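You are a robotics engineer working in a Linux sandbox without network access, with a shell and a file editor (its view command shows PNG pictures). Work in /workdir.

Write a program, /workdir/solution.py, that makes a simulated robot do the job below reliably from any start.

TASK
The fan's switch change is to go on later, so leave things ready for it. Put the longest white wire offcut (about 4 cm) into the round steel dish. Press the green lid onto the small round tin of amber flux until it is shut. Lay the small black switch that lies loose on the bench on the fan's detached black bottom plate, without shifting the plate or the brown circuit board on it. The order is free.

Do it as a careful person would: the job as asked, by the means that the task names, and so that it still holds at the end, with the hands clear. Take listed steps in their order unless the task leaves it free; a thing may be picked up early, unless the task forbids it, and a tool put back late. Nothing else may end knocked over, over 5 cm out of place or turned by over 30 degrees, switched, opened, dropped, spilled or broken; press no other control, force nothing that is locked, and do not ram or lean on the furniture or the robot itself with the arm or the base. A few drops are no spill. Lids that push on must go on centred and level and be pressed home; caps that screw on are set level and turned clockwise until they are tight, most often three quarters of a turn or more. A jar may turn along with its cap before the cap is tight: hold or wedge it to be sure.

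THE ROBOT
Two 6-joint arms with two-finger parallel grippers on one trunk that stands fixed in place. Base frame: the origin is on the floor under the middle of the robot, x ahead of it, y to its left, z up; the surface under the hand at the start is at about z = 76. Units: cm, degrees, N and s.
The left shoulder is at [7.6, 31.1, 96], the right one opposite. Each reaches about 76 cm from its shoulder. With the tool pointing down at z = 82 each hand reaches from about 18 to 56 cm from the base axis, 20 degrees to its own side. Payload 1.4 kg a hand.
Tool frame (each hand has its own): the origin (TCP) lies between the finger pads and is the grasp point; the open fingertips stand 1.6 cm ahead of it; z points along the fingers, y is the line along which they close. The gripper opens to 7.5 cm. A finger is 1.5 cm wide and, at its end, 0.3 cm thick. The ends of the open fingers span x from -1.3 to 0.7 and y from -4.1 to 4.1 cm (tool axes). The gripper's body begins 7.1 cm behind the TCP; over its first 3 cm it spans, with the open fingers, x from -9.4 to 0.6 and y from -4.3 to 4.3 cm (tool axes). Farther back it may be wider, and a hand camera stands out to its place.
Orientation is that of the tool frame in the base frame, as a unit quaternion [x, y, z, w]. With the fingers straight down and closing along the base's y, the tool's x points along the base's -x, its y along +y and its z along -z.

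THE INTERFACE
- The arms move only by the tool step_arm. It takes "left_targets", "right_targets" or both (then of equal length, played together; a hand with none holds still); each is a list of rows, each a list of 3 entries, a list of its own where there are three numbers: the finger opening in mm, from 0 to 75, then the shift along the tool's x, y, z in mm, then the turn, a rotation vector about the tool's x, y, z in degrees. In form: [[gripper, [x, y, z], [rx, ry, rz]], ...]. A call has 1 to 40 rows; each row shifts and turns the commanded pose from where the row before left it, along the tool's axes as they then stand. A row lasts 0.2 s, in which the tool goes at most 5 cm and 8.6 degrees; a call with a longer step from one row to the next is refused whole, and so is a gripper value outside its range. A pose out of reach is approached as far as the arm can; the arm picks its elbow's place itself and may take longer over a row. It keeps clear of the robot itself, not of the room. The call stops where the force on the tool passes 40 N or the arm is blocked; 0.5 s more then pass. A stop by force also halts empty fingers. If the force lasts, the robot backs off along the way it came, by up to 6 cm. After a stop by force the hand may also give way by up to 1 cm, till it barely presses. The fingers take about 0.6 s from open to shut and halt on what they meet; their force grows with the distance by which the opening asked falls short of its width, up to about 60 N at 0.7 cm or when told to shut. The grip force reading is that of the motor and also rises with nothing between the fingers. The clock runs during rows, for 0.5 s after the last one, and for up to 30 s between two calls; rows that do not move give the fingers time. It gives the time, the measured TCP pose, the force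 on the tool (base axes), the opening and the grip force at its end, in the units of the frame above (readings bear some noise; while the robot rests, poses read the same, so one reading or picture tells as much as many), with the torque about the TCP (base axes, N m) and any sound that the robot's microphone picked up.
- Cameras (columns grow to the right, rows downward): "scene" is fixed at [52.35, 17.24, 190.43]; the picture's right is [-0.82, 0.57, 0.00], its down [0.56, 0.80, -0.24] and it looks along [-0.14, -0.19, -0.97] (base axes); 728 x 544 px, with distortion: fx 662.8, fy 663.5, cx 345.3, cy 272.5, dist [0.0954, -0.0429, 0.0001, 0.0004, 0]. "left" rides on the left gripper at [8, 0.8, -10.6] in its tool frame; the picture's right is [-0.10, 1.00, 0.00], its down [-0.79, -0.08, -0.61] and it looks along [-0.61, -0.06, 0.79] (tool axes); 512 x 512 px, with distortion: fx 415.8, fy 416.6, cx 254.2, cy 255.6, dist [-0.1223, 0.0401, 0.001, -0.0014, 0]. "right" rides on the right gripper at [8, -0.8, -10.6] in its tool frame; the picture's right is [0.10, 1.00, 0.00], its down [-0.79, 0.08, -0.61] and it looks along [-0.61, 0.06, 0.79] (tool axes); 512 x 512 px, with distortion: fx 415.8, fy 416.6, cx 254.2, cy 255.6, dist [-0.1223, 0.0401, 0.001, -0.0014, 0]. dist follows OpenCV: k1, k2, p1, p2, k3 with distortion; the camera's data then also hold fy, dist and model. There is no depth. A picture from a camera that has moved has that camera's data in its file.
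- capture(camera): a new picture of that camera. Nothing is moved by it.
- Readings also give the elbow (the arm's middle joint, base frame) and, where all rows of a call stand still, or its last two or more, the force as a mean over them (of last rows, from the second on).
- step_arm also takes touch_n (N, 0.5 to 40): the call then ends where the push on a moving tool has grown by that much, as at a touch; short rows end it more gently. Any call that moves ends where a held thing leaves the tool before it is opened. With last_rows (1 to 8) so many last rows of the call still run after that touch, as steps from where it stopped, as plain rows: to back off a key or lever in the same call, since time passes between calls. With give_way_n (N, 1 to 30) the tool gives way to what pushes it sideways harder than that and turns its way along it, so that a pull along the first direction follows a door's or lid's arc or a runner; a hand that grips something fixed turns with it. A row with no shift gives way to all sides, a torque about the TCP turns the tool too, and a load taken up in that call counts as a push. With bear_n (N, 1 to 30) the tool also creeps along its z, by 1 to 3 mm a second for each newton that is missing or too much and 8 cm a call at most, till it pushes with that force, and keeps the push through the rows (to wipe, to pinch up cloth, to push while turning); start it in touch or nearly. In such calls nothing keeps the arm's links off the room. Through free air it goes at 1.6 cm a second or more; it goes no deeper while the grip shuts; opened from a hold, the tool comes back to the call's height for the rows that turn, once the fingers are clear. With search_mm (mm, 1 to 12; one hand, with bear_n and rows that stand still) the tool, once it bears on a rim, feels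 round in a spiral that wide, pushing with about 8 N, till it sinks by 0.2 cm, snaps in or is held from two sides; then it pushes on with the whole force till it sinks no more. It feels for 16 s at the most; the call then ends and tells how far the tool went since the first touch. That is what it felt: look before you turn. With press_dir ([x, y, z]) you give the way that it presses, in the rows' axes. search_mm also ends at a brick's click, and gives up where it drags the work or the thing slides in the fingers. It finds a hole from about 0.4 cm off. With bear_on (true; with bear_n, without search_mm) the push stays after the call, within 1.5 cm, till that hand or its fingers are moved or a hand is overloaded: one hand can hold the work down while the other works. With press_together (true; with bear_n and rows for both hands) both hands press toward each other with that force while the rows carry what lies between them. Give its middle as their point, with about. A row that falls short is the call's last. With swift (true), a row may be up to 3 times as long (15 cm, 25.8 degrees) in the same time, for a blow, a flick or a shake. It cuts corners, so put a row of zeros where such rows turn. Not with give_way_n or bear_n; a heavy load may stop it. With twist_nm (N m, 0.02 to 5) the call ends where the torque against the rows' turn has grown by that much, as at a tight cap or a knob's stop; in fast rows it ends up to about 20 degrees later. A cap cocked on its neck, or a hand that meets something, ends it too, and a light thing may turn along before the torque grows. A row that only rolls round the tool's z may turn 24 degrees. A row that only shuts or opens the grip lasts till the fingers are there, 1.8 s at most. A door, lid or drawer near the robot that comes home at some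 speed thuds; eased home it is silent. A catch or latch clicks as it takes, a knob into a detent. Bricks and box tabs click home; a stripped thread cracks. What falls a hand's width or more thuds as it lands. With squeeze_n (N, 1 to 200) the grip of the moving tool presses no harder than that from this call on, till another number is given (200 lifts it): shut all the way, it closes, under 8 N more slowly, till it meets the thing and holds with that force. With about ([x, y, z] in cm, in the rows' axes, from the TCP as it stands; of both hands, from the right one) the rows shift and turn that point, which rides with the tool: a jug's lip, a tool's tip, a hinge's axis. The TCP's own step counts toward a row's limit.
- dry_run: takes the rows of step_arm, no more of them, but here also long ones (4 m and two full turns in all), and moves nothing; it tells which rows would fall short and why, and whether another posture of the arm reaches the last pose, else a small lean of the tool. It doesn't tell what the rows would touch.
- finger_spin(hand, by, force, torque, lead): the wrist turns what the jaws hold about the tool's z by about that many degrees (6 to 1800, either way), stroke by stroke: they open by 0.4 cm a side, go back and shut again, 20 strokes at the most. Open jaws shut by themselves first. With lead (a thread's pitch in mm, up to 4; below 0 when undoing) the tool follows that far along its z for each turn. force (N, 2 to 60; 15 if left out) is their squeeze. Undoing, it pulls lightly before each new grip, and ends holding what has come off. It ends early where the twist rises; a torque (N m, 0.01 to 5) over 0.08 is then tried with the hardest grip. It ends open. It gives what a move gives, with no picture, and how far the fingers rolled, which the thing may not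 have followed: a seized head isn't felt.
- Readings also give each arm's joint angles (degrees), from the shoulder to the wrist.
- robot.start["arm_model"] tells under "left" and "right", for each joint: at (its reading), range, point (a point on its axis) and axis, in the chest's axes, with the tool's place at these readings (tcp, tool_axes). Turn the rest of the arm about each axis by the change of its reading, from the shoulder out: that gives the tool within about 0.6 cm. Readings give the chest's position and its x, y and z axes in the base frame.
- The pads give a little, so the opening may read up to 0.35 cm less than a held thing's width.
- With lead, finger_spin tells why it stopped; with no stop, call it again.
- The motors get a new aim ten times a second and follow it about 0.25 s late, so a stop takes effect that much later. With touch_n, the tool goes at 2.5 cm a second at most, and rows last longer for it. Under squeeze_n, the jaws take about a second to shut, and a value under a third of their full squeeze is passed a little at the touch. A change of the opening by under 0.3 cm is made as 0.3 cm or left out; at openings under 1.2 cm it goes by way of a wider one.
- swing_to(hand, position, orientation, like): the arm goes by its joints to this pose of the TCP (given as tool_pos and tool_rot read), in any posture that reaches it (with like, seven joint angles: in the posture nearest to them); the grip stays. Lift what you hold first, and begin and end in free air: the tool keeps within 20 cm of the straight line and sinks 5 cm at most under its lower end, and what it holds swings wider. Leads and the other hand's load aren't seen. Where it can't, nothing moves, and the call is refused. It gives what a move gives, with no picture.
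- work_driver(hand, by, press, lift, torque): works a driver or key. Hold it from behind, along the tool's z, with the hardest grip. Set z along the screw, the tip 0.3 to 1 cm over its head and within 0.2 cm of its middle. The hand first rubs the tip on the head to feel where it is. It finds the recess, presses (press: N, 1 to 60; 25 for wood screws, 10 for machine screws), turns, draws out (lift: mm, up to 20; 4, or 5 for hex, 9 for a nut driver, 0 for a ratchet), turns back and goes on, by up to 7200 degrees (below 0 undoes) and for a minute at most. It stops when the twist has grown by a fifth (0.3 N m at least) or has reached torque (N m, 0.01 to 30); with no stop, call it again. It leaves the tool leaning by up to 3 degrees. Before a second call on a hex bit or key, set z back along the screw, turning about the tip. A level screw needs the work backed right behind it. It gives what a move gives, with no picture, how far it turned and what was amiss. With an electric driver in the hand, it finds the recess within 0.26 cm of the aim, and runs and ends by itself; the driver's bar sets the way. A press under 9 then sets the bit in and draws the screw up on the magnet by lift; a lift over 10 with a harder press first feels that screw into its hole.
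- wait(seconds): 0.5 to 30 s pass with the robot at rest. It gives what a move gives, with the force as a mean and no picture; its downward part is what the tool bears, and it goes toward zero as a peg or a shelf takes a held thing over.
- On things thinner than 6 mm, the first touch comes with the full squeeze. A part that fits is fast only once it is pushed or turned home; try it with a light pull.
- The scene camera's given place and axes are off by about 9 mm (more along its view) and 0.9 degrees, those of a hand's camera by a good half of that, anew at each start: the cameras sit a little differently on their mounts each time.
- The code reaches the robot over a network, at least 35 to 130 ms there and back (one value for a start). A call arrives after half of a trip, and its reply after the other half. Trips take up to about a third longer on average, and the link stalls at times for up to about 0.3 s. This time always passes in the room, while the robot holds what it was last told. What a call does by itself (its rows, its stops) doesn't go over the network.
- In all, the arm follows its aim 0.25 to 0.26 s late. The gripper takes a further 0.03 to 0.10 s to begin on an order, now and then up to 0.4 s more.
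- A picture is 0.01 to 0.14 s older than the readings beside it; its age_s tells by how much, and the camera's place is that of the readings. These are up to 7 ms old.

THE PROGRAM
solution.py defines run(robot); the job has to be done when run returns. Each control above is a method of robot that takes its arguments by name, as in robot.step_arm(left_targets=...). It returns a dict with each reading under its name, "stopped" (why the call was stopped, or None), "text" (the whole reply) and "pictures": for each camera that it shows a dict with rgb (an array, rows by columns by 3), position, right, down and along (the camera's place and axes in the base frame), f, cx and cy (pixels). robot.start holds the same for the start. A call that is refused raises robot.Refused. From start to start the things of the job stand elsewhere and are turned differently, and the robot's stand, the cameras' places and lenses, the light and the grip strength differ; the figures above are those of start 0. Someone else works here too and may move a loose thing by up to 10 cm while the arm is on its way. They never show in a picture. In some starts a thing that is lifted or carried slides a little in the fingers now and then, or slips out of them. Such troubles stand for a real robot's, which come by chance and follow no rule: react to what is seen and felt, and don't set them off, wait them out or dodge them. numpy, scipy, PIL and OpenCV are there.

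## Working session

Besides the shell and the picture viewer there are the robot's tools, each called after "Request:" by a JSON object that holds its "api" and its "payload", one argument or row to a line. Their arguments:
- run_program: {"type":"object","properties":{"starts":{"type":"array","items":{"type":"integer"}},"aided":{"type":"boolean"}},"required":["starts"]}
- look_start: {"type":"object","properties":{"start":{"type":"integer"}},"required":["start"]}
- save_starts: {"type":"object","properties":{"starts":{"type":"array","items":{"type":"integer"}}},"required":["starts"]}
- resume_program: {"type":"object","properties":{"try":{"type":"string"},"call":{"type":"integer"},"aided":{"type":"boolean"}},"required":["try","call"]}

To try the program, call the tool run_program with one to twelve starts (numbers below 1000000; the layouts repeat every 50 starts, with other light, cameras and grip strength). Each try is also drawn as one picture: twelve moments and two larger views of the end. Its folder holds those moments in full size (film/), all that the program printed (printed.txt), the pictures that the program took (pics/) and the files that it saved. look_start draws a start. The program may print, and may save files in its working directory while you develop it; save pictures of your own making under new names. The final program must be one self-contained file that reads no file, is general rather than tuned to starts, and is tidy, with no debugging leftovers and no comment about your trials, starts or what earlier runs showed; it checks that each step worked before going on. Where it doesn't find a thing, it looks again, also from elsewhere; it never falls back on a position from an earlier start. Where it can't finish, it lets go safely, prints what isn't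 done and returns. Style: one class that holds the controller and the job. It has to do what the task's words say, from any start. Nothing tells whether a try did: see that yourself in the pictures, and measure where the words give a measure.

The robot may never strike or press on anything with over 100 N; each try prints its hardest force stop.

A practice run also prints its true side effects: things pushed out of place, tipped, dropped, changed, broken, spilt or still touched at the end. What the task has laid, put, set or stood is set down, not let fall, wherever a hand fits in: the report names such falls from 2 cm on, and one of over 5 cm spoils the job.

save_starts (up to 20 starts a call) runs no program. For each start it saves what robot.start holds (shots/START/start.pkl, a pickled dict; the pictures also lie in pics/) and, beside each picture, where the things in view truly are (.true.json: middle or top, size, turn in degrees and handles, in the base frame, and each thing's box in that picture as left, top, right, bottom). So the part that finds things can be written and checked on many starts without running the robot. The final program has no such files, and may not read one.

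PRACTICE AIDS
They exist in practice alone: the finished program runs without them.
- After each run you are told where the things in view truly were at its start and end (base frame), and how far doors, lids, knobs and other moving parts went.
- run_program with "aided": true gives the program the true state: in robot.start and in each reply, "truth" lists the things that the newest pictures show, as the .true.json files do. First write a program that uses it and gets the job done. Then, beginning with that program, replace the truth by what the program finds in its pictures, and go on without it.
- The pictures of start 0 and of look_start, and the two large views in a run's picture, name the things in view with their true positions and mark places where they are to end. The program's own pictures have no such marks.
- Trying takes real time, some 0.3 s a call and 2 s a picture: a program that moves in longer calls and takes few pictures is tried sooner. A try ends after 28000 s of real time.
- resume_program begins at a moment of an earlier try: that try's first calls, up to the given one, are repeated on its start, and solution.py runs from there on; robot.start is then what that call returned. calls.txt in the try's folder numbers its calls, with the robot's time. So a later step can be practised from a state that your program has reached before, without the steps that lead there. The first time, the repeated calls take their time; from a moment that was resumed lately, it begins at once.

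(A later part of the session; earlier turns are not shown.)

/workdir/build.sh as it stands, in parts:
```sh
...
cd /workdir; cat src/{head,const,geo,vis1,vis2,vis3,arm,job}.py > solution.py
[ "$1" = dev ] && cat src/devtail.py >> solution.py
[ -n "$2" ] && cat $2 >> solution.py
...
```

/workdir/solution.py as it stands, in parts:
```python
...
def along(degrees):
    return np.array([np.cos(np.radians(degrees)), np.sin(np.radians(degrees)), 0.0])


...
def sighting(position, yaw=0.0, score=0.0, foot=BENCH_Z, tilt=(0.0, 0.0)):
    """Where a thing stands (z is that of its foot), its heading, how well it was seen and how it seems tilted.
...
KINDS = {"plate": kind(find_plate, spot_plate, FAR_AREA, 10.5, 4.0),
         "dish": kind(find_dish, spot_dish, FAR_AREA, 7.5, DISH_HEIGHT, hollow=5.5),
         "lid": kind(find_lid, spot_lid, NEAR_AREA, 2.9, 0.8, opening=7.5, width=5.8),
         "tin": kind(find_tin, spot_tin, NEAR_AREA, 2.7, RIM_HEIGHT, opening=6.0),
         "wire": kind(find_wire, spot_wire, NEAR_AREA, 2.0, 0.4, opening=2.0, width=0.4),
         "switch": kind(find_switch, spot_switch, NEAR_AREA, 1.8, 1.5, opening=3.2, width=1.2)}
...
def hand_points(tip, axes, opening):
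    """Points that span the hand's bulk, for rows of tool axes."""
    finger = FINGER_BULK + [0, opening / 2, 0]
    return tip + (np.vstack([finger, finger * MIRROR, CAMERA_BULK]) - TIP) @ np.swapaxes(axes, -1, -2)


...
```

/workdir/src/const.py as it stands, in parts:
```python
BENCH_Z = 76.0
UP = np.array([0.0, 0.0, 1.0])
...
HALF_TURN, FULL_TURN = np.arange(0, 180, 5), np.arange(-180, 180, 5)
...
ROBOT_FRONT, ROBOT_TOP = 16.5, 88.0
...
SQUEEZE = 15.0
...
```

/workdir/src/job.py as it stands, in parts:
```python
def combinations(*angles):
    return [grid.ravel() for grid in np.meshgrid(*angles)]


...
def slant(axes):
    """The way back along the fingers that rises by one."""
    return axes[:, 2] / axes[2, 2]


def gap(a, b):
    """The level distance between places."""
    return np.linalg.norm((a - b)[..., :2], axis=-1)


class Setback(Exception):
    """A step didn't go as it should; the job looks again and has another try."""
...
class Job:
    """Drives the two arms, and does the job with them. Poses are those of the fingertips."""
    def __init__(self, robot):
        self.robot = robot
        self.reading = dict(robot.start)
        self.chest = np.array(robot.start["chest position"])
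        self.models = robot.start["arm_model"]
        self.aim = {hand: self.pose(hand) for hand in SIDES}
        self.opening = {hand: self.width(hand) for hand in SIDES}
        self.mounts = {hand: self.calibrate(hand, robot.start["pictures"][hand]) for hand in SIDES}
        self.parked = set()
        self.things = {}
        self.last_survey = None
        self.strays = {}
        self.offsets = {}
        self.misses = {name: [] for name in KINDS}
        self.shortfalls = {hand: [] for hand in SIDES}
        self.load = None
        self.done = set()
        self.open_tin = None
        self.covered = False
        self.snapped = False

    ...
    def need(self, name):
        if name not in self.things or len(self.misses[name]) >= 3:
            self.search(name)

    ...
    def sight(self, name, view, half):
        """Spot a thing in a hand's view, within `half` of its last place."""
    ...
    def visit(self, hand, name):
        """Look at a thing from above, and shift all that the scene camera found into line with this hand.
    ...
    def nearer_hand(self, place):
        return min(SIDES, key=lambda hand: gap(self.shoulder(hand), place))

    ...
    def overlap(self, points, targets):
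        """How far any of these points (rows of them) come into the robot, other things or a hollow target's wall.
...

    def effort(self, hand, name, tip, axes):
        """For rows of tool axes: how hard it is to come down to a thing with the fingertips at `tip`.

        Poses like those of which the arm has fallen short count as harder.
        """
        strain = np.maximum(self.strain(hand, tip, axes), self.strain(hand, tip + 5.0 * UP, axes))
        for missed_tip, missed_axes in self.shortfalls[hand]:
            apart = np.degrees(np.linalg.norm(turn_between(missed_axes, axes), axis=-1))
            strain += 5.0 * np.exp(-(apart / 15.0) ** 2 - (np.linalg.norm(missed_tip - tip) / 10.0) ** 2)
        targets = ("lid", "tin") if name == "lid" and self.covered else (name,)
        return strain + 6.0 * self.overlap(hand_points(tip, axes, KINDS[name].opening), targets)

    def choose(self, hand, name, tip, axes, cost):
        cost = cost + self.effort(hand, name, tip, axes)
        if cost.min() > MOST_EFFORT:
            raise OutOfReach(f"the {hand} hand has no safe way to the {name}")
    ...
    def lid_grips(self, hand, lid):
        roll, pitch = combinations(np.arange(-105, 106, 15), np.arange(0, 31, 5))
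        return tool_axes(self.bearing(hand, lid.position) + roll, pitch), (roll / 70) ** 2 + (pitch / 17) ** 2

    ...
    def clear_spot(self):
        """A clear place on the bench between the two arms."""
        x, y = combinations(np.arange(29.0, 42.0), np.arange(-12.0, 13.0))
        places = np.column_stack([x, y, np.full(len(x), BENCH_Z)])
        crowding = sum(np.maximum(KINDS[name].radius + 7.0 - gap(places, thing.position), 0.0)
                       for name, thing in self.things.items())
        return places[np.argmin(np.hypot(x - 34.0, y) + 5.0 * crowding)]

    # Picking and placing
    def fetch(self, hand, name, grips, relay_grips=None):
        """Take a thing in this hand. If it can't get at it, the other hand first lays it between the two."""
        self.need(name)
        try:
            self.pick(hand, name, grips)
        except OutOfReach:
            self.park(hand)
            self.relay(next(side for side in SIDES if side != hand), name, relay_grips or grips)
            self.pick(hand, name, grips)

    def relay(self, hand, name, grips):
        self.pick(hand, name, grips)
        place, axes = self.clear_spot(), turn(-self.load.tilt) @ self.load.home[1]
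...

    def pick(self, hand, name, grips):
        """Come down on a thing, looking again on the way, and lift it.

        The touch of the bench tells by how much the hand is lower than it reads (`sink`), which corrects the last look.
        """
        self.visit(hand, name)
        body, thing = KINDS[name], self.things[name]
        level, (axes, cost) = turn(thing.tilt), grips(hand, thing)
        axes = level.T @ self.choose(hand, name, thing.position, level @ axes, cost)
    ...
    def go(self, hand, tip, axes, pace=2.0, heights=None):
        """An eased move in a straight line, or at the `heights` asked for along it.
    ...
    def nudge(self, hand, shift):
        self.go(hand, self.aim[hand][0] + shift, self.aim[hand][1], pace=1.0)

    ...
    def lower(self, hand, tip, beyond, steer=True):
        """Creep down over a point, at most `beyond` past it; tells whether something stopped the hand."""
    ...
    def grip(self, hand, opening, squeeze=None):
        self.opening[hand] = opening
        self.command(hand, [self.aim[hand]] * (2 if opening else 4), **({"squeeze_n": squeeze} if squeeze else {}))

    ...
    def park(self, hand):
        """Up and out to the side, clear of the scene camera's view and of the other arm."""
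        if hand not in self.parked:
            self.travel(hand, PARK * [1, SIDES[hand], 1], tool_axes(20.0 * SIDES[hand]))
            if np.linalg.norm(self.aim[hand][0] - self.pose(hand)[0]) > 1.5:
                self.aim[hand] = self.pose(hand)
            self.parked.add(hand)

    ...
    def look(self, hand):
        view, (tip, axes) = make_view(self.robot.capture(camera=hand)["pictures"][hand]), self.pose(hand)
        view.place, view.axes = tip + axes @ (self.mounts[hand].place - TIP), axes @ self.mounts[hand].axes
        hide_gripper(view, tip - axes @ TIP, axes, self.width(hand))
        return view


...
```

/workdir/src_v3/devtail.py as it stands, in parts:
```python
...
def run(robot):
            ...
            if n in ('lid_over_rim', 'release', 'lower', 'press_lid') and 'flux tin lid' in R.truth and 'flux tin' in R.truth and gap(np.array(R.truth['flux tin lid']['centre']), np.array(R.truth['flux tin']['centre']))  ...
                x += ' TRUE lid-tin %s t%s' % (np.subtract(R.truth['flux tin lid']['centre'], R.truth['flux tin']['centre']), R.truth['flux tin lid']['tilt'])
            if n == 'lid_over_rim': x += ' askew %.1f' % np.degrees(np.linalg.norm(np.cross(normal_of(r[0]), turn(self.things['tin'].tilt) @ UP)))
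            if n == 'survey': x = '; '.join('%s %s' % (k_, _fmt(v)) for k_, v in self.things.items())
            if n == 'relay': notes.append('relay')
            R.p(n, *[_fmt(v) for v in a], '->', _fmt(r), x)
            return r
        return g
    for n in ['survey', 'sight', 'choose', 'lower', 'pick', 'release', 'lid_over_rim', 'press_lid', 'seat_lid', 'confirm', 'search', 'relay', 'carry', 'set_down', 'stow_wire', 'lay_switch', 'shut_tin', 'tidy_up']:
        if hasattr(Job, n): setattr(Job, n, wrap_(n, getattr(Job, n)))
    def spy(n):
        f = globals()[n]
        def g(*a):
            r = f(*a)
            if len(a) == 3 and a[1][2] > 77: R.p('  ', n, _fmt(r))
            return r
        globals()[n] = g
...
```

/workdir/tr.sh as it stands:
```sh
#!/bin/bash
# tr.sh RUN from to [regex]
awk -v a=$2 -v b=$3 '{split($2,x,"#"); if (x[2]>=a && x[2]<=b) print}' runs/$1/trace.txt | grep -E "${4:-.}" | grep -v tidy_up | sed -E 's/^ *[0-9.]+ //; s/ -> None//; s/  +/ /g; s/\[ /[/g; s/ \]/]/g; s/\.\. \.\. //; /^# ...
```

```bash
cd /workdir && ./tr.sh 023_start107 95 260 . 210
```

```text
#97 sight lid view 7.00 -> [24.46 -15.63 76.89] y0 s1.00 t[-4.18 -2.46] 
#97 choose left lid [24.46 -15.63 76.89] -> <-83,9,2>
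#99 sight lid view 2.50 -> [24.36 -15.65 76.55] y0 s1.00 t[-3.31 -1.85] 
#101 sight lid view 2.50 -> [24.24 -15.34 76.47] y0 s1.00 t[-3.68 -1.56] 
#103 sight lid view 2.50 -> [24.22 -15.22 76.45] y0 s0.99 t[-4. -1.62] 
#114 lower left [24.22 -15.22 76.45] 1.50 -> True tip [24.26 -15.27 76.68] lag 1.26 w 7.48 F 5.1
#114 sight lid view 2.50 -> [24.22 -15.22 76.02] y0 s0.99 t[-3.96 -1.62] 
#118 pick left lid .. tip [24.02 -15.11 79.25] lag -0.50 w 5.75 F -0.8
#119 !! ['stopped in row 11 (left hand): the held thing left the tool; the commanded pose is now the measured one']
#119 XX carry Setback('stopped in row 11 (left hand): the held thing left the tool; the commanded pose is now the measured one')
#122 survey plate [59.9 -10.7 76.] y21 s1.01; dish [54.6 22.2 76.] y0 s0.71; lid [22.2 4.2 76.] y0 s0.44; tin [22.4 10. 76.] y0 s1.02
#122 choose left lid [22.2 4.2 85.] -> <-58,-0,0>
#125 sight lid view 7.00 -> [22.04 1.19 76.24] y0 s0.95 t[-3.29 -1.91] 
#125 choose left lid [22.04 1.19 76.24] -> <-76,4,1>
#127 sight lid view 2.50 -> [21.94 1.01 76.07] y0 s0.98 t[-4.51 -1.57] 
#128 !! ["left hand out of reach, approached as far as the arm can: row 3 (row 3: the arm would meet the robot's body; short by 0.7 cm and 0.0 degrees)"]
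#128 XX pick Setback('the left arm fell short')
#131 survey plate [59.9 -10.7 76.] y21 s1.01; dish [54.6 22.2 76.] y0 s0.71; lid [22.2 4.2 76.] y0 s0.44; tin [22.4 10. 76.] y0 s1.02
#131 choose left lid [22.2 4.2 85.] -> <-58,-0,0>
#134 sight lid view 7.00 -> [21.98 1.2 76.24] y0 s0.94 t[-3.32 -1.92] 
#134 XX choose OutOfReach('the left hand has no safe way to the lid')
#136 choose right lid [21.98 1.2 85.24] -> <63,0,0>
#139 sight lid view 7.00 -> [21.86 4.68 76.31] y0 s0.99 t[2.45 4.59] 
#139 choose right lid [21.86 4.68 76.31] -> <65,0,5>
#141 sight lid view 2.50 -> [21.67 4.66 76.03] y0 s1.00 t[2.32 3.37] 
#143 sight lid view 2.50 -> [21.82 4.58 75.93] y0 s0.99 t[2.47 2.96] 
#145 sight lid view 2.50 -> [21.88 4.46 75.97] y0 s1.00 t[1.44 2.74] 
#148 !! ["right hand out of reach, approached as far as the arm can: row 1 (row 1: the arm would meet the robot's body; short by 0.3 cm and 0.0 degrees)"]
#148 XX lower Setback('the right arm fell short')
#151 survey plate [59.9 -10.7 76.] y21 s0.97; dish [54.6 22.2 76.] y0 s0.71; lid [22.2 4.2 76.] y0 s0.44; tin [22.4 10. 76.] y0 s1.02
#151 choose left lid [22.2 4.2 85.] -> <-58,-0,0>
#154 sight lid view 7.00 -> [22. 1.17 76.23] y0 s0.96 t[-3.18 -2.26] 
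#154 XX choose OutOfReach('the left hand has no safe way to the lid')
#156 choose right lid [22. 1.17 85.23] -> <33,0,0>
#159 sight lid view 7.00 -> [22.07 4.76 76.17] y0 s0.92 t[2.94 3.88] 
#159 choose right lid [22.07 4.76 76.17] -> <80,2,4>
#161 sight lid view 2.50 -> [21.67 4.72 75.88] y0 s1.00 t[3.14 1.1] 
#163 sight lid view 2.50 -> [21.75 4.62 75.86] y0 s0.97 t[2.75 0.97] 
#164 !! ["right hand out of reach, approached as far as the arm can: row 1 (row 1: the arm would meet the robot's body; short by 0.9 cm and 0.0 degrees)"]
#164 XX pick Setback('the right arm fell short')
#167 survey plate [59.9 -10.7 76.] y21 s0.96; dish [54.6 22.2 76.] y0 s0.71; lid [22.2 4. 76.] y0 s0.44; tin [22.4 10. 76.] y0 s1.02
#167 choose left lid [22.2 4. 85.] -> <-58,-0,0>
#170 sight lid view 7.00 -> [22.01 1.22 76.22] y0 s0.95 t[-3.37 -1.73] 
#170 XX choose OutOfReach('the left hand has no safe way to the lid')
#172 choose right lid [22.01 1.22 85.22] -> <33,0,0>
#175 sight lid view 7.00 -> [22.08 4.75 76.2] y0 s0.94 t[2.94 4.48] 
#175 choose right lid [22.08 4.75 76.2] -> <-265,28,4>
#177 sight lid view 2.50 -> [21.92 4.94 76.31] y0 s0.99 t[5.4 1.49] 
#179 sight lid view 2.50 -> [21.69 4.83 76.26] y0 s0.95 t[5.03 1.56] 
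#180 !! ["right hand out of reach, approached as far as the arm can: row 2 (row 2: the arm would meet the robot's body; short by 0.7 cm and 0.0 degrees)"]
#180 XX pick Setback('the right arm fell short')
#183 survey plate [59.9 -10.7 76.] y21 s0.97; dish [54.6 22.2 76.] y0 s0.71; lid [22.2 4. 76.] y0 s0.44; tin [22.4 10. 76.] y0 s1.02
#183 choose left lid [22.2 4. 85.] -> <-58,-0,0>
#186 sight lid view 7.00 -> [22.01 1.15 76.21] y0 s0.93 t[-3.73 -1.78] 
#186 XX choose OutOfReach('the left hand has no safe way to the lid')
#188 choose right lid [22.01 1.15 85.21] -> <33,0,0>
#191 sight lid view 7.00 -> [22.06 4.78 76.21] y0 s0.95 t[2.45 4.18] 
#191 choose right lid [22.06 4.78 76.21] -> <35,-2,4>
#193 sight lid view 2.50 -> [21.8 4.64 76.26] y0 s0.99 t[0.13 3.93] 
#195 sight lid view 2.50 -> [21.89 4.54 76.15] y0 s0.99 t[1.09 4.69] 
#197 sight lid view 2.50 -> [22.03 4.44 75.98] y0 s0.93 t[2.88 3.62] 
#204 XX lower Setback('the hand met something on its way down')
#207 survey plate [59.9 -10.7 76.] y21 s0.97; dish [54.6 22.2 76.] y0 s0.71; lid [22.2 4. 76.] y0 s0.44; tin [22.4 10. 76.] y0 s1.03
#207 choose left lid [22.2 4. 85.] -> <-58,-0,0>
#210 sight lid view 7.00 -> [22.02 1.2 76.23] y0 s0.93 t[-3.34 -2.08] 
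#210 XX choose OutOfReach('the left hand has no safe way to the lid')
#212 choose right lid [22.02 1.2 85.23] -> <33,0,0>
#215 sight lid view 7.00 -> [22. 4.71 76.31] y0 s0.90 t[2.08 4.65] 
#215 choose right lid [22. 4.71 76.31] -> <35,-3,4>
#217 sight lid view 2.50 -> [21.88 4.58 76.27] y0 s0.99 t[0.2 4.31] 
#219 sight lid view 2.50 -> [21.86 4.53 76.23] y0 s0.98 t[0.29 4.8] 
#221 sight lid view 2.50 -> [21.95 4.48 75.97] y0 s0.93 t[2.42 3.14] 
#228 XX lower Setback('the hand met something on its way down')
#231 survey plate [59.9 -10.7 76.] y21 s0.97; dish [54.6 22.2 76.] y0 s0.71; lid [22.2 4. 76.] y0 s0.44; tin [22.4 10. 76.] y0 s1.04
#231 choose left lid [22.2 4. 85.] -> <-58,-0,0>
#234 sight lid view 7.00 -> [22.02 1.23 76.21] y0 s0.95 t[-3.05 -2.18] 
#234 XX choose OutOfReach('the left hand has no safe way to the lid')
#236 choose right lid [22.02 1.23 85.21] -> <33,0,0>
#239 sight lid view 7.00 -> [22.13 4.73 76.16] y0 s0.95 t[3.31 4.69] 
#239 choose right lid [22.13 4.73 76.16] -> <35,-2,5>
#241 sight lid view 2.50 -> [21.97 4.61 76.31] y0 s1.00 t[0.15 4.05] 
#243 sight lid view 2.50 -> [21.88 4.52 76.17] y0 s0.97 t[1.34 4.58] 
#245 sight lid view 2.50 -> [22.08 4.42 76.07] y0 s0.93 t[2.78 4.] 
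#252 XX lower Setback('the hand met something on its way down')
```

```bash
cd /workdir && cat inj.py && rm -rf src_v4 && cp -r src src_v4 && python3 - <<'EOF'
def sub(f,a,b):
    s=open(f).read(); assert s.count(a)==1,(f,a,s.count(a)); open(f,'w').write(s.replace(a,b))
J='src/job.py'
sub(J,'''    def effort(self, hand, name, tip, axes):''','''    def effort(self, hand, name, tip, axes, shut=False):''')
sub(J,'''        return strain + 6.0 * self.overlap(hand_points(tip, axes, KINDS[name].opening), targets)

    def choose(self, hand, name, tip, axes, cost):
        cost = cost + self.effort(hand, name, tip, axes)
''','''        return strain + 6.0 * self.overlap(hand_points(tip, axes, 0.0 if shut else KINDS[name].opening), targets)

    def choose(self, hand, name, tip, axes, cost, shut=False):
        cost = cost + self.effort(hand, name, tip, axes, shut)
''')
sub(J,'''        x, y = combinations(np.arange(29.0, 42.0), np.arange(-12.0, 13.0))
        places = np.column_stack([x, y, np.full(len(x), BENCH_Z)])
        crowding = sum(np.maximum(KINDS[name].radius + 7.0 - gap(places, thing.position), 0.0)
                       for name, thing in self.things.items())
        return places[np.argmin(np.hypot(x - 34.0, y) + 5.0 * crowding)]
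''','''        return self.clearest(np.column_stack(combinations(np.arange(29.0, 42.0), np.arange(-12.0, 13.0), [BENCH_Z])))

    def clearest(self, places):
        """The place that leaves most room to the robot and to other things, and lies nearest the bench's middle."""
        crowding = [1.5 * (ROBOT_FRONT + 11.0 - places[:, 0])]
        crowding += [KINDS[name].radius + 7.0 - gap(places, thing.position) for name, thing in self.things.items()]
        return places[np.argmin(gap(places, BENCH_MIDDLE) + 5.0 * np.maximum(crowding, 0.0).sum(axis=0))]
''')
sub(J,'''        """Take a thing in this hand. If it can't get at it, the other hand first lays it between the two."""
        self.need(name)
        try:
''','''        """Take a thing in this hand. If it can't get at it, the other hand first lays it between the two.

        From a place where two tries have come to nothing, it is first dragged away.
        """
        self.need(name)
        place = self.things[name].position
        self.starts[name].append(place)
        if sum(gap(place, earlier) < 2.0 for earlier in self.starts[name]) in (3, 5):
            self.drag(self.nearer_hand(place), name)
        try:
''')
sub(J,'''    def pick(self, hand, name, grips):''','''    def drag(self, hand, name):
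        """Draw a thing some way toward clearer bench, under the shut fingertips."""
        self.visit(hand, name)
        thing, top = self.things[name], KINDS[name].height * UP
        axes, cost = self.lid_grips(hand, thing)
        axes = self.choose(hand, name, thing.position + top, axes, cost, shut=True)
        self.opening[hand] = 2.0
        for rise in (6.0, 2.5):
            self.go(hand, thing.position + top + rise * slant(axes), axes)
            thing = self.sight(name, self.look(hand), 2.5)
        self.grip(hand, 0.0, SQUEEZE)
        self.go(hand, thing.position + top + 1.2 * UP, axes)
        if not self.lower(hand, thing.position + top, 2.0):
            raise Setback(f"the {name} wasn't felt under the fingertips")
        del self.things[name]
        place = self.clearest(thing.position + 5.0 * np.array([along(degrees) for degrees in FULL_TURN]))
        self.go(hand, self.aim[hand][0] + place - thing.position, axes, pace=0.4)
        self.nudge(hand, 4.0 * UP)
        self.things[name] = sighting(place)
        self.park(hand)

    def pick(self, hand, name, grips):''')
sub(J,'''        self.shortfalls = {hand''','''        self.starts = {name: [] for name in KINDS}
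        self.shortfalls = {hand''')
sub(J,'self.starts = ','self.fetched_from = ')
s=open(J).read().replace('self.starts[','self.fetched_from[');open(J,'w').write(s)
sub('src/const.py','PARK = ','BENCH_MIDDLE = np.array([34.0, 0.0, BENCH_Z])\nPARK = ')
sub('src/devtail.py',"'relay', 'carry'","'relay', 'drag', 'carry'")
EOF
./build.sh && awk 'length>120' solution.py; cat > ex_drag.py <<'EOF'

_f = Job.fetch
def _fetch(self, hand, name, *a):
    self.need(name)
    if not self.fetched_from[name]: self.fetched_from[name] = [self.things[name].position] * 2
    return _f(self, hand, name, *a)
Job.fetch = _fetch
EOF
./build.sh dev ex_drag.py
```

```text
# dev only: lets each thing go once during its first carry, to exercise the recovery
SHARE = @F@
_dropped, _bring, _command = set(), Job.bring, Job.command
def _faulty(self, hand, poses, **k):
    if not getattr(self, '_bringing', 0) or len(poses) < 5 or self.load.name in _dropped: return _command(self, hand, poses, **k)
    name = self.load.name; _dropped.add(name)
    _command(self, hand, poses[:int(SHARE * len(poses))])
    self.grip(hand, min(7.5, self.width(hand) + 1.5))
    self.nudge(hand, 3 * UP); self.grip(hand, 0.0)
    raise Setback('INJECTED drop of ' + name)
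def _b(self, *a):
    self._bringing = 1
    try: return _bring(self, *a)
    finally: self._bringing = 0
Job.command = _faulty; Job.bring = _b
```

Request:
{"api": "run_program", "payload": {
  "starts": [7,23,19,5],
  "aided": true
}}

```text
start 7: the program ran to its end; ended at 251 s after 223 calls; force stops 0; side effects: none; picture: runs/024_start7/film.png
truly, at the start (base frame, cm): white wire offcut middle [35.5, 17.1, 76.2], turned -73.0 degrees; screw dish middle [55.0, 22.0, 78.1], turned -90.0 degrees; flux tin lid middle [25.5, -12.8, 76.4], turned 66.0 degrees; flux tin middle [22.8, 9.6, 76.9], turned -167.0 degrees; new power switch middle [43.4, -24.7, 76.7], turned -101.0 degrees; fan bottom plate middle [60.4, -11.4, 78.7], turned -68.0 degrees; new power switch button middle [43.1, -26.3, 76.4], slid to -0.0 (shut 0.0, open 0.3); torch slider middle [23.1, -35.5, 79.2], slid to 0.0 (shut 0.0, open 0.7); yellow torch middle [24.9, -35.5, 77.5], turned -90.0 degrees; worn power switch button middle [58.1, -22.8, 80.7], slid to -0.0 (shut 0.0, open 0.3); worn power switch middle [58.9, -21.4, 80.5], turned -118.0 degrees; red battery connector middle [61.1, -12.2, 80.7], turned -68.0 degrees; fan speed slider middle [60.5, -21.9, 81.2], slid to 0.0 (shut 0.0, open 0.5); power strip switch middle [34.0, -43.5, 80.0], turned to 12.0 degrees (shut -12.0, open 12.0); red battery wire middle [62.3, -11.0, 81.5]; black battery wire middle [61.1, -8.9, 79.6]
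truly, at the end (base frame, cm): white wire offcut middle [54.2, 22.4, 77.6], turned -8.0 degrees; screw dish middle [55.0, 22.0, 78.1], turned -90.0 degrees; flux tin lid middle [22.8, 9.5, 77.6], turned 73.0 degrees; flux tin middle [22.8, 9.5, 76.9], turned -167.0 degrees; new power switch middle [55.5, -8.7, 80.7], turned -160.0 degrees; fan bottom plate middle [60.4, -11.4, 78.7], turned -68.0 degrees; soldering iron plug middle [25.3, -50.8, 81.0], turned -90.0 degrees; soldering iron switch middle [24.9, -43.5, 80.0], turned to -12.0 degrees (shut -12.0, open 12.0); power strip plug middle [34.3, -50.8, 81.0], turned -90.0 degrees; power strip switch middle [34.0, -43.5, 80.0], turned to 12.0 degrees (shut -12.0, open 12.0); torch charging plug middle [28.8, -35.1, 79.7], turned -90.0 degrees; torch slider middle [23.1, -35.5, 79.2], slid to 0.0 (shut 0.0, open 0.7); yellow torch middle [24.9, -35.5, 77.5], turned -90.0 degrees; power strip cord middle [44.5, -43.5, 79.0]; red meter lead middle [50.3, 40.4, 76.3]; charger lead middle [51.5, -36.1, 77.8]
truly, parts that move: new power switch button slides from 0 (shut) to 3 (open) mm: -0 at the start, -0 to -0 on the way, -0 at the end; torch slider slides from 0 (shut) to 7 (open) mm: 0 at the start, 0 to 0 on the way, 0 at the end; worn power switch button slides from 0 (shut) to 3 (open) mm: -0 at the start, -0 to -0 on the way, -0 at the end; fan speed slider slides from 0 (shut) to 5 (open) mm: 0 at the start, 0 to 0 on the way, 0 at the end; power strip switch turns from -12 (shut) to 12 (open) degrees: 12 at the start, 12 to 12 on the way, 12 at the end; soldering iron switch turns from -12 (shut) to 12 (open) degrees: -12 at the start, -12 to -12 on the way, -12 at the end; voltmeter dial turns from 0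 (shut) to 90 (open) degrees: 0 at the start, 0 to 0 on the way, 0 at the end; night lamp slider slides from 0 (shut) to 5 (open) mm: 0 at the start, 0 to 0 on the way, 0 at the end
Done.
["152:the lid isn't where it was"] t 250.8 calls 224 real 193

start 23: the program ran to its end; ended at 324 s after 273 calls; force stops 0; side effects: none; picture: runs/024_start23/film.png
truly, at the start (base frame, cm): white wire offcut middle [43.8, 7.2, 76.2], turned 90.0 degrees; screw dish middle [55.0, 27.0, 78.1], turned -90.0 degrees; flux tin lid middle [23.6, -9.1, 76.4], turned 58.0 degrees; flux tin middle [29.0, 25.4, 76.9], turned -24.0 degrees; new power switch middle [39.3, -12.0, 76.7], turned -28.0 degrees; fan bottom plate middle [60.4, -6.4, 78.7], turned -68.0 degrees; new power switch button middle [40.7, -12.8, 76.4], slid to -0.0 (shut 0.0, open 0.3); torch charging plug middle [28.8, -30.1, 79.7], turned -90.0 degrees; yellow torch middle [24.9, -30.5, 77.5], turned -90.0 degrees; power strip switch middle [34.0, -38.5, 80.0], turned to 12.0 degrees (shut -12.0, open 12.0); worn power switch button middle [58.1, -17.8, 80.7], slid to -0.0 (shut 0.0, open 0.3); worn power switch middle [58.9, -16.4, 80.5], turned -118.0 degrees; fan speed slider middle [60.5, -16.9, 81.2], slid to 0.0 (shut 0.0, open 0.5); charger lead middle [51.5, -31.1, 77.8]; red battery connector middle [61.1, -7.2, 80.7], turned -68.0 degrees; power strip cord middle [44.5, -38.5, 79.0]
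truly, at the end (base frame, cm): white wire offcut middle [54.2, 27.3, 77.6], turned 180.0 degrees; screw dish middle [55.0, 27.0, 78.1], turned -90.0 degrees; flux tin lid middle [29.0, 25.4, 77.6], turned 103.0 degrees; new power switch middle [55.3, -3.6, 80.6], turned 20.0 degrees; fan bottom plate middle [60.4, -6.4, 78.7], turned -68.0 degrees; soldering iron plug middle [25.3, -45.8, 81.0], turned -90.0 degrees; power strip plug middle [34.3, -45.8, 81.0], turned -90.0 degrees; soldering iron switch middle [24.9, -38.5, 80.0], turned to -12.0 degrees (shut -12.0, open 12.0); power strip switch middle [34.0, -38.5, 80.0], turned to 12.0 degrees (shut -12.0, open 12.0); torch charging plug middle [28.8, -30.1, 79.7], turned -90.0 degrees; torch slider middle [23.1, -30.5, 79.2], slid to 0.0 (shut 0.0, open 0.7); yellow torch middle [24.9, -30.5, 77.5], turned -90.0 degrees; power strip cord middle [44.5, -38.5, 79.0]; red meter lead middle [50.3, 45.4, 76.3]; soldering iron cord middle [36.4, -49.6, 66.2]; charger lead middle [51.5, -31.1, 77.8]
truly, parts that move: new power switch button slides from 0 (shut) to 3 (open) mm: -0 at the start, -0 to -0 on the way, -0 at the end; power strip switch turns from -12 (shut) to 12 (open) degrees: 12 at the start, 12 to 12 on the way, 12 at the end; worn power switch button slides from 0 (shut) to 3 (open) mm: -0 at the start, -0 to -0 on the way, -0 at the end; fan speed slider slides from 0 (shut) to 5 (open) mm: 0 at the start, 0 to 0 on the way, 0 at the end; soldering iron switch turns from -12 (shut) to 12 (open) degrees: -12 at the start, -12 to -12 on the way, -12 at the end; torch slider slides from 0 (shut) to 7 (open) mm: 0 at the start, 0 to 0 on the way, 0 at the end; night lamp slider slides from 0 (shut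) to 5 (open) mm: 0 at the start, 0 to 0 on the way, 0 at the end
Done.
["10:the wire isn't where it was", "181:the wire isn't where it was", "187:the wire isn't where it was", "193:the wire isn't where it was"] t 324.4 calls 274 real 253

start 19: the program ran to its end; ended at 230 s after 212 calls; force stops 0; side effects: none; picture: runs/024_start19/film.png
truly, at the start (base frame, cm): white wire offcut middle [51.3, 12.7, 76.2], turned 10.0 degrees; screw dish middle [60.0, 22.0, 78.1], turned -90.0 degrees; flux tin lid middle [44.8, -5.4, 76.4], turned -97.0 degrees; flux tin middle [28.3, 0.0, 76.9], turned -119.0 degrees; new power switch middle [40.2, -23.1, 76.7], turned -76.0 degrees; fan bottom plate middle [65.4, -11.4, 78.7], turned -68.0 degrees; new power switch button middle [40.6, -24.7, 76.4], slid to -0.0 (shut 0.0, open 0.3); torch charging plug middle [33.8, -35.1, 79.7], turned -90.0 degrees; torch slider middle [28.1, -35.5, 79.2], slid to 0.0 (shut 0.0, open 0.7); yellow torch middle [29.9, -35.5, 77.5], turned -90.0 degrees; soldering iron switch middle [29.9, -43.5, 80.0], turned to -12.0 degrees (shut -12.0, open 12.0); red meter lead middle [55.3, 40.4, 76.3]; power strip switch middle [39.0, -43.5, 80.0], turned to 12.0 degrees (shut -12.0, open 12.0); worn power switch button middle [63.1, -22.8, 80.7], slid to -0.0 (shut 0.0, open 0.3); worn power switch middle [63.9, -21.4, 80.5], turned -118.0 degrees; red battery connector middle [66.1, -12.2, 80.7], turned -68.0 degrees
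truly, at the end (base frame, cm): white wire offcut middle [59.2, 21.8, 77.6], turned -10.0 degrees; screw dish middle [60.0, 22.0, 78.1], turned -90.0 degrees; flux tin lid middle [28.3, 0.0, 77.6], turned -109.0 degrees; flux tin middle [28.3, 0.0, 76.9], turned -119.0 degrees; new power switch middle [60.3, -8.2, 80.7], turned 14.0 degrees; fan bottom plate middle [65.4, -11.4, 78.7], turned -68.0 degrees; soldering iron plug middle [30.3, -50.8, 81.0], turned -90.0 degrees; soldering iron switch middle [29.9, -43.5, 80.0], turned to -12.0 degrees (shut -12.0, open 12.0); power strip plug middle [39.3, -50.8, 81.0], turned -90.0 degrees; torch slider middle [28.1, -35.5, 79.2], slid to 0.0 (shut 0.0, open 0.7); power strip switch middle [39.0, -43.5, 80.0], turned to 12.0 degrees (shut -12.0, open 12.0); torch charging plug middle [33.8, -35.1, 79.7], turned -90.0 degrees; yellow torch middle [29.9, -35.5, 77.5], turned -90.0 degrees; power strip cord middle [49.5, -43.5, 79.0]; soldering iron cord middle [41.4, -54.6, 66.2]; red meter lead middle [55.3, 40.4, 76.3]
truly, parts that move: new power switch button slides from 0 (shut) to 3 (open) mm: -0 at the start, -0 to -0 on the way, -0 at the end; torch slider slides from 0 (shut) to 7 (open) mm: 0 at the start, 0 to 0 on the way, 0 at the end; soldering iron switch turns from -12 (shut) to 12 (open) degrees: -12 at the start, -12 to -12 on the way, -12 at the end; power strip switch turns from -12 (shut) to 12 (open) degrees: 12 at the start, 12 to 12 on the way, 12 at the end; worn power switch button slides from 0 (shut) to 3 (open) mm: -0 at the start, -0 to -0 on the way, -0 at the end; night lamp slider slides from 0 (shut) to 5 (open) mm: 0 at the start, 0 to 0 on the way, 0 at the end
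Done.
["72:the switch isn't where it was", "82:the lid isn't where it was", '133:the right arm fell short'] t 230.3 calls 213 real 186

start 5: the program ran to its end; ended at 341 s after 315 calls; force stops 0; side effects: none; picture: runs/024_start5/film.png
truly, at the start (base frame, cm): white wire offcut middle [49.7, 21.5, 76.2], turned 131.0 degrees; screw dish middle [60.0, 27.0, 78.1], turned -90.0 degrees; flux tin lid middle [35.1, -14.2, 76.4], turned 58.0 degrees; flux tin middle [32.1, 24.2, 76.9], turned -53.0 degrees; new power switch middle [48.0, -18.7, 76.7], turned 152.0 degrees; fan bottom plate middle [65.4, -6.4, 78.7], turned -68.0 degrees; torch charging plug middle [33.8, -30.1, 79.7], turned -90.0 degrees; yellow torch middle [29.9, -30.5, 77.5], turned -90.0 degrees; new power switch button middle [46.6, -18.0, 76.4], slid to -0.0 (shut 0.0, open 0.3); teal cross screwdriver middle [69.3, 21.2, 77.4], turned 38.0 degrees; red meter lead middle [55.3, 45.4, 76.3]; solder wire middle [69.8, 17.5, 76.7]; worn power switch button middle [63.1, -17.8, 80.7], slid to -0.0 (shut 0.0, open 0.3); worn power switch middle [63.9, -16.4, 80.5], turned -118.0 degrees; power strip cord middle [49.5, -38.5, 79.0]; charger lead middle [56.5, -31.1, 77.8]
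truly, at the end (base frame, cm): white wire offcut middle [59.4, 27.3, 77.6], turned 177.0 degrees; screw dish middle [60.0, 27.0, 78.1], turned -90.0 degrees; flux tin lid middle [32.1, 24.2, 77.6], turned 100.0 degrees; flux tin middle [32.1, 24.2, 76.9], turned -53.0 degrees; new power switch middle [60.0, -3.5, 80.7], turned -156.0 degrees; fan bottom plate middle [65.4, -6.4, 78.7], turned -68.0 degrees; soldering iron plug middle [30.3, -45.8, 81.0], turned -90.0 degrees; soldering iron switch middle [29.9, -38.5, 80.0], turned to -12.0 degrees (shut -12.0, open 12.0); power strip plug middle [39.3, -45.8, 81.0], turned -90.0 degrees; power strip switch middle [39.1, -38.5, 80.0], turned to 12.0 degrees (shut -12.0, open 12.0); torch slider middle [28.1, -30.5, 79.2], slid to 0.0 (shut 0.0, open 0.7); torch charging plug middle [33.8, -30.1, 79.7], turned -90.0 degrees; yellow torch middle [29.9, -30.5, 77.5], turned -90.0 degrees; power strip cord middle [49.5, -38.5, 79.0]; soldering iron cord middle [41.4, -49.6, 66.2]; red meter lead middle [55.3, 45.4, 76.3]
truly, parts that move: new power switch button slides from 0 (shut) to 3 (open) mm: -0 at the start, -0 to -0 on the way, -0 at the end; worn power switch button slides from 0 (shut) to 3 (open) mm: -0 at the start, -0 to -0 on the way, -0 at the end; voltmeter dial turns from 0 (shut) to 90 (open) degrees: 0 at the start, 0 to 0 on the way, 0 at the end; night lamp slider slides from 0 (shut) to 5 (open) mm: 0 at the start, 0 to 0 on the way, 0 at the end; fan speed slider slides from 0 (shut) to 5 (open) mm: 0 at the start, 0 to 0 on the way, 0 at the end; torch slider slides from 0 (shut) to 7 (open) mm: 0 at the start, 0 to 0 on the way, 0 at the end; power strip switch turns from -12 (shut) to 12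 (open) degrees: 12 at the start, 12 to 12 on the way, 12 at the end; soldering iron switch turns from -12 (shut) to 12 (open) degrees: -12 at the start, -12 to -12 on the way, -12 at the end
Done.
["142:the plate isn't where it was"] t 341.1 calls 316 real 275
```

```bash
cd /workdir && for s in 7 23 19 5; do echo == $s; ./tr.sh 024_start$s 0 400 'drag|sight .* (7.00|3.00|5.00)|XX|!!|lower|relay' 190 | grep -v 'heard: snap'; done
```

```text
== 7
#6 sight wire view 7.00 -> [36.05 15.81 76.] y106 s0.73 TRUE [35.5, 17.1, 76.2] y-73.0 t0
#22 lower left [35.55 15.94 76.4] 2.00 -> True tip [35.62 15.87 76.27] lag 1.17 w 0.00 F 6.2
#26 drag left wire tip [24.9 48.03 98.27] lag -0.13 w 7.49 F -0.8
#29 sight wire view 7.00 -> [35.13 11.8 76.] y106 s0.75 TRUE [34.8, 13.6, 76.2] y-73.0 t0
#44 lower left [34.68 12.07 76.] 1.50 -> True tip [34.69 12.05 76.18] lag 1.13 w 2.09 F 6.7
#50 sight dish view 5.00 -> [55.75 21.95 76.] y0 s0.50 TRUE [55.0, 22.0, 78.1] y-90.0 t0
#61 lower left [54.77 22.12 77.5] 1.50 -> True tip [54.76 22.12 78.14] lag 1.32 w 0.34 F 3.9
#72 sight switch view 7.00 -> [43.73 -24.63 76.] y-100 s0.62 TRUE [43.4, -24.7, 76.7] y-101.0 t16
#90 lower right [43.41 -24.72 77.5] 2.00 -> True tip [43.52 -24.48 77.02] lag 1.32 w 0.00 F 5.9
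#94 drag right switch tip [24.95 -47.87 98.37] lag -0.03 w 7.49 F -4.7
#97 sight switch view 7.00 -> [43.21 -24.72 76.] y-110 s0.68 TRUE [43.3, -25.0, 76.7] y-107.0 t16
#116 lower right [43.3 -24.72 76.] 1.50 -> True tip [43.29 -24.7 76.33] lag 1.18 w 3.31 F 7.2
#122 sight plate view 5.00 -> [60.12 -11.45 77.] y21 s0.64 TRUE [60.4, -11.4, 78.7] y-68.0 t0
#137 lower right [55.2 -8.41 81.] 1.50 -> True tip [55.43 -8.28 80.56] lag 1.50 w 1.33 F 4.3
#148 sight lid view 7.00 -> [25.28 -11.76 75.95] y0 s1.00 t[0.89 1.05] TRUE [25.5, -12.8, 76.4] y66.0 t0
#152 XX sight Setback("the lid isn't where it was")
#158 sight lid view 7.00 -> [31.96 -19.7 77.58] y0 s1.00 t[-3.93 -2.35] TRUE [32.7, -16.9, 76.4] y67.0 t0
#177 lower left [31.68 -19.38 76.98] 1.50 -> True tip [31.67 -19.51 77.33] lag 1.75 w 7.49 F 5.3
#183 sight tin view 5.00 -> [22.48 7.27 76.41] y0 s0.64 t[-4.6 -2.58] TRUE [22.8, 9.6, 76.9] y-167.0 t0
#196 lower left [22.31 7.54 78.87] 1.20 -> True tip [22.31 7.55 80.23] lag 0.94 w 5.78 F 1.8 TRUE lid-tin [0. 0. 2.7] t1
#212 lower left [22.38 7.17 79.2] 1.50 -> True tip [22.44 7.15 79.5] lag 1.35 w 0.00 F 9.8 TRUE lid-tin [-0.2 0.2 1.1] t10
== 23
#6 sight wire view 7.00 -> [44.38 5.73 76.] y87 s0.74 TRUE [43.8, 7.2, 76.2] y90.0 t0
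#10 XX sight Setback("the wire isn't where it was")
#16 sight switch view 7.00 -> [39.77 -11.72 76.] y-25 s0.60 TRUE [39.3, -12.0, 76.7] y-28.0 t16
#34 lower right [39.63 -11.76 77.5] 2.00 -> True tip [39.48 -11.69 77.07] lag 1.37 w 0.00 F 5.8
#38 drag right switch tip [25.07 -47.84 98.39] lag -0.01 w 7.47 F -1.1
#41 sight switch view 7.00 -> [40.34 -9.95 76.] y-10 s0.47 TRUE [40.0, -10.6, 76.6] y-14.0 t90
#61 lower right [40.47 -10.26 76.] 1.50 -> True tip [40.51 -10.24 76.14] lag 1.24 w 3.25 F 6.0
#67 sight plate view 5.00 -> [60.77 -6.23 76.] y21 s0.67 TRUE [60.4, -6.4, 78.7] y-68.0 t0
#77 lower right [55.86 -3.18 80.] 1.50 -> True tip [56.02 -3.08 80.71] lag 1.50 w 1.10 F 5.5
#88 sight lid view 7.00 -> [23.47 -8.34 75.9] y0 s1.00 t[-0.21 1.2] TRUE [23.6, -9.1, 76.4] y58.0 t0
#102 lower right [23.45 -8.47 76.65] 2.00 -> True tip [23.46 -8.46 76.72] lag 0.87 w 0.00 F 7.2
#106 drag right lid tip [25.01 -47.89 98.43] lag 0.03 w 7.47 F -2.5
#109 sight lid view 7.00 -> [25.74 -9.12 76.34] y0 s1.00 t[-2.18 -1.87] TRUE [26.0, -7.4, 76.4] y57.0 t0
#126 lower left [26.05 -8.76 76.09] 1.50 -> True tip [26.05 -8.76 76.3] lag 1.24 w 7.49 F 3.9
#132 sight tin view 5.00 -> [29.59 24.85 75.6] y0 s0.58 t[-0.99 -1.74] TRUE [29.0, 25.4, 76.9] y-24.0 t0
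#154 lower left [29.32 25.03 77.75] 1.20 -> True tip [29.36 25.02 77.19] lag 0.88 w 5.74 F 9.4 TRUE lid-tin [0. 0. 0.8] t0
#169 lower left [29.64 24.88 77.93] 1.50 -> True tip [29.67 24.88 77.98] lag 0.86 w 0.00 F 7.5 TRUE lid-tin [0. 0. 0.8] t0
#181 XX sight Setback("the wire isn't where it was")
#187 XX sight Setback("the wire isn't where it was")
#193 XX sight Setback("the wire isn't where it was")
#208 sight wire view 7.00 -> [47.19 10.72 76.] y85 s0.79 TRUE [46.6, 11.8, 76.2] y88.0 t0
#224 lower left [46.87 11.08 76.4] 2.00 -> True tip [46.94 11.03 76.36] lag 1.26 w 0.00 F 4.6 TRUE lid-tin [0. 0. 0.7] t0
#228 drag left wire tip [24.97 47.84 98.2] lag -0.20 w 7.50 F -2.5
#231 sight wire view 7.00 -> [44.36 8.41 76.] y85 s0.82 TRUE [43.7, 9.6, 76.2] y88.0 t0
#247 lower left [44. 8.41 76.] 1.50 -> True tip [44.01 8.42 76.1] lag 1.30 w 2.07 F 5.3 TRUE lid-tin [0. 0. 0.7] t0
#253 sight dish view 5.00 -> [55.61 27.26 76.] y0 s0.60 TRUE [55.0, 27.0, 78.1] y-90.0 t0
#266 lower left [54.61 27.34 77.5] 1.50 -> True tip [54.6 27.33 77.91] lag 1.34 w 0.32 F 4.1 TRUE lid-tin [0. 0. 0.7] t0
== 19
#6 sight wire view 7.00 -> [51.97 11.98 76.] y-171 s0.62 TRUE [51.3, 12.7, 76.2] y10.0 t0
#22 lower left [51.57 12.12 76.4] 2.00 -> True tip [51.68 12.03 76.59] lag 1.49 w 0.00 F 5.8
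#26 drag left wire tip [24.8 47.99 98.41] lag 0.01 w 7.49 F -0.3
#29 sight wire view 7.00 -> [48.79 9.69 76.] y-172 s0.76 TRUE [48.3, 10.4, 76.2] y9.0 t0
#44 lower left [48.61 10.14 76.] 1.50 -> True tip [48.62 10.12 76.19] lag 1.14 w 2.12 F 3.4
#50 sight dish view 5.00 -> [60.54 21.64 76.] y0 s0.61 TRUE [60.0, 22.0, 78.1] y-90.0 t0
#61 lower left [59.55 21.79 77.5] 1.50 -> True tip [59.6 21.79 78.29] lag 1.44 w 0.36 F 4.4
#72 XX sight Setback("the switch isn't where it was")
#78 sight lid view 7.00 -> [44.81 -5.6 75.74] y0 s1.00 t[-1.42 0.82] TRUE [44.8, -5.4, 76.4] y-97.0 t0
#82 XX sight Setback("the lid isn't where it was")
#88 sight switch view 7.00 -> [40.04 -23.54 76.] y-75 s0.62 TRUE [40.2, -23.1, 76.7] y-76.0 t16
#108 lower right [40.08 -23.58 76.] 1.50 -> True tip [40.14 -23.57 76.] lag 1.10 w 3.20 F 8.2
#114 sight plate view 5.00 -> [65.84 -11.39 75.25] y21 s0.66 TRUE [65.4, -11.4, 78.7] y-68.0 t0
#125 lower right [60.92 -8.34 79.25] 1.50 -> True tip [60.9 -8.33 79.92] lag 1.75 w 1.37 F 4.9
#133 !! ['right hand out of reach, approached as far as the arm can: row 2 (row 2: the arm is stretched; short by 0.5 cm and 0.0 degrees)']
#133 XX confirm Setback('the right arm fell short')
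#139 sight lid view 7.00 -> [38.58 -3.03 76.24] y0 s1.00 t[-1.52 -1.06] TRUE [38.5, -1.9, 76.4] y-100.0 t0
#156 lower left [38.29 -2.93 76.17] 1.50 -> True tip [38.19 -2.82 76.43] lag 1.28 w 7.45 F 3.8
#162 sight tin view 5.00 -> [28.06 -1.16 76.11] y0 s0.58 t[-1.69 0.09] TRUE [28.3, 0.0, 76.9] y-119.0 t0
#184 lower left [28.08 -0.97 78.25] 1.20 -> True tip [28.05 -1.05 77.75] lag 0.98 w 5.80 F 5.6 TRUE lid-tin [0. 0. 0.8] t0
#200 lower left [28.21 -1.31 78.48] 1.50 -> True tip [28.24 -1.36 78.52] lag 1.09 w 0.00 F 5.0 TRUE lid-tin [0. 0. 0.8] t0
== 5
#6 sight wire view 7.00 -> [49.75 21.42 76.] y133 s0.69 TRUE [49.7, 21.5, 76.2] y131.0 t0
#23 lower left [49.79 21.51 76.4] 2.00 -> True tip [49.8 21.51 76.36] lag 1.51 w 0.00 F 4.2
#27 drag left wire tip [24.95 47.87 98.3] lag -0.10 w 7.46 F -3.6
#30 sight wire view 7.00 -> [49.3 21.16 76.] y133 s0.68 TRUE [49.4, 21.2, 76.2] y131.0 t90
#47 lower left [49.39 20.93 76.] 1.50 -> True tip [49.35 20.96 76.02] lag 1.47 w 2.06 F 4.5
#53 sight dish view 5.00 -> [60.53 27.13 76.] y0 s0.64 TRUE [60.0, 27.0, 78.1] y-90.0 t0
#65 lower left [59.53 27.12 77.5] 1.50 -> True tip [59.54 27.12 78.01] lag 1.56 w 0.32 F 5.9
#76 sight switch view 7.00 -> [48.72 -18.05 76.] y160 s0.50 TRUE [48.0, -18.7, 76.7] y152.0 t16
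#94 lower right [48.18 -18.09 77.5] 2.00 -> True tip [48.26 -18.06 77.03] lag 1.33 w 0.00 F 4.5
#98 drag right switch tip [24.94 -47.91 98.48] lag 0.08 w 7.49 F -3.7
#101 sight switch view 7.00 -> [48.53 -17.45 76.] y155 s0.55 TRUE [47.4, -18.5, 76.7] y150.0 t16
#118 lower right [48.08 -18.26 76.] 1.50 -> True tip [48.07 -18.28 76.89] lag 1.24 w 3.33 F 6.4
#136 lower right [47.54 -18.03 76.48] 1.50 -> True tip [47.61 -18. 76.94] lag 1.31 w 3.33 F 6.8
#142 XX sight Setback("the plate isn't where it was")
#156 lower right [47.62 -18. 77.] 1.50 -> True tip [47.67 -18.06 76.88] lag 1.23 w 1.33 F 5.9
#165 sight lid view 7.00 -> [35.81 -13.36 76.02] y0 s1.00 t[-1.63 -3.23] TRUE [35.1, -14.2, 76.4] y58.0 t0
#180 lower right [35.54 -13.32 76.58] 2.00 -> True tip [35.52 -13.31 76.73] lag 1.21 w 0.03 F 5.8
#184 drag right lid tip [24.92 -48.07 98.58] lag 0.18 w 7.49 F -2.9
#187 sight lid view 7.00 -> [34.79 -11.44 76.22] y0 s1.00 t[-0.53 0.62] TRUE [34.6, -10.9, 76.4] y60.0 t0
#205 lower left [34.44 -11.35 76.31] 1.50 -> True tip [34.37 -11.26 76.5] lag 1.45 w 7.49 F 3.4
#211 sight tin view 5.00 -> [32.24 24. 75.7] y0 s0.75 t[-0.23 0.17] TRUE [32.1, 24.2, 76.9] y-53.0 t0
#230 lower left [32.31 24.09 77.83] 1.20 -> True tip [32.32 24.07 77.78] lag 0.85 w 5.71 F 8.6 TRUE lid-tin [0. 0. 1.3] t1
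#245 lower left [32.58 24.05 77.98] 1.50 -> True tip [32.6 24.03 78.06] lag 0.88 w 0.00 F 8.7 TRUE lid-tin [0. 0. 0.8] t0
#256 sight switch view 7.00 -> [48.23 -17.7 76.] y160 s0.52 TRUE [47.5, -18.4, 76.7] y154.0 t16
#273 lower right [48.23 -18.11 76.] 1.50 -> True tip [48.29 -18.11 76.93] lag 1.28 w 3.29 F 5.6 TRUE lid-tin [0. 0. 0.7] t0
#292 lower right [47.6 -17.93 76.52] 1.50 -> True tip [47.59 -17.94 76.92] lag 1.50 w 3.29 F 7.5 TRUE lid-tin [0. 0. 0.7] t0
#298 sight plate view 5.00 -> [65.19 -5.08 77.25] y27 s0.72 TRUE [65.4, -6.4, 78.7] y-68.0 t0
#308 lower right [59.98 -2.57 81.25] 1.50 -> True tip [60.08 -2.43 81.64] lag 1.39 w 1.29 F 1.9 TRUE lid-tin [0. 0. 0.7] t0
```

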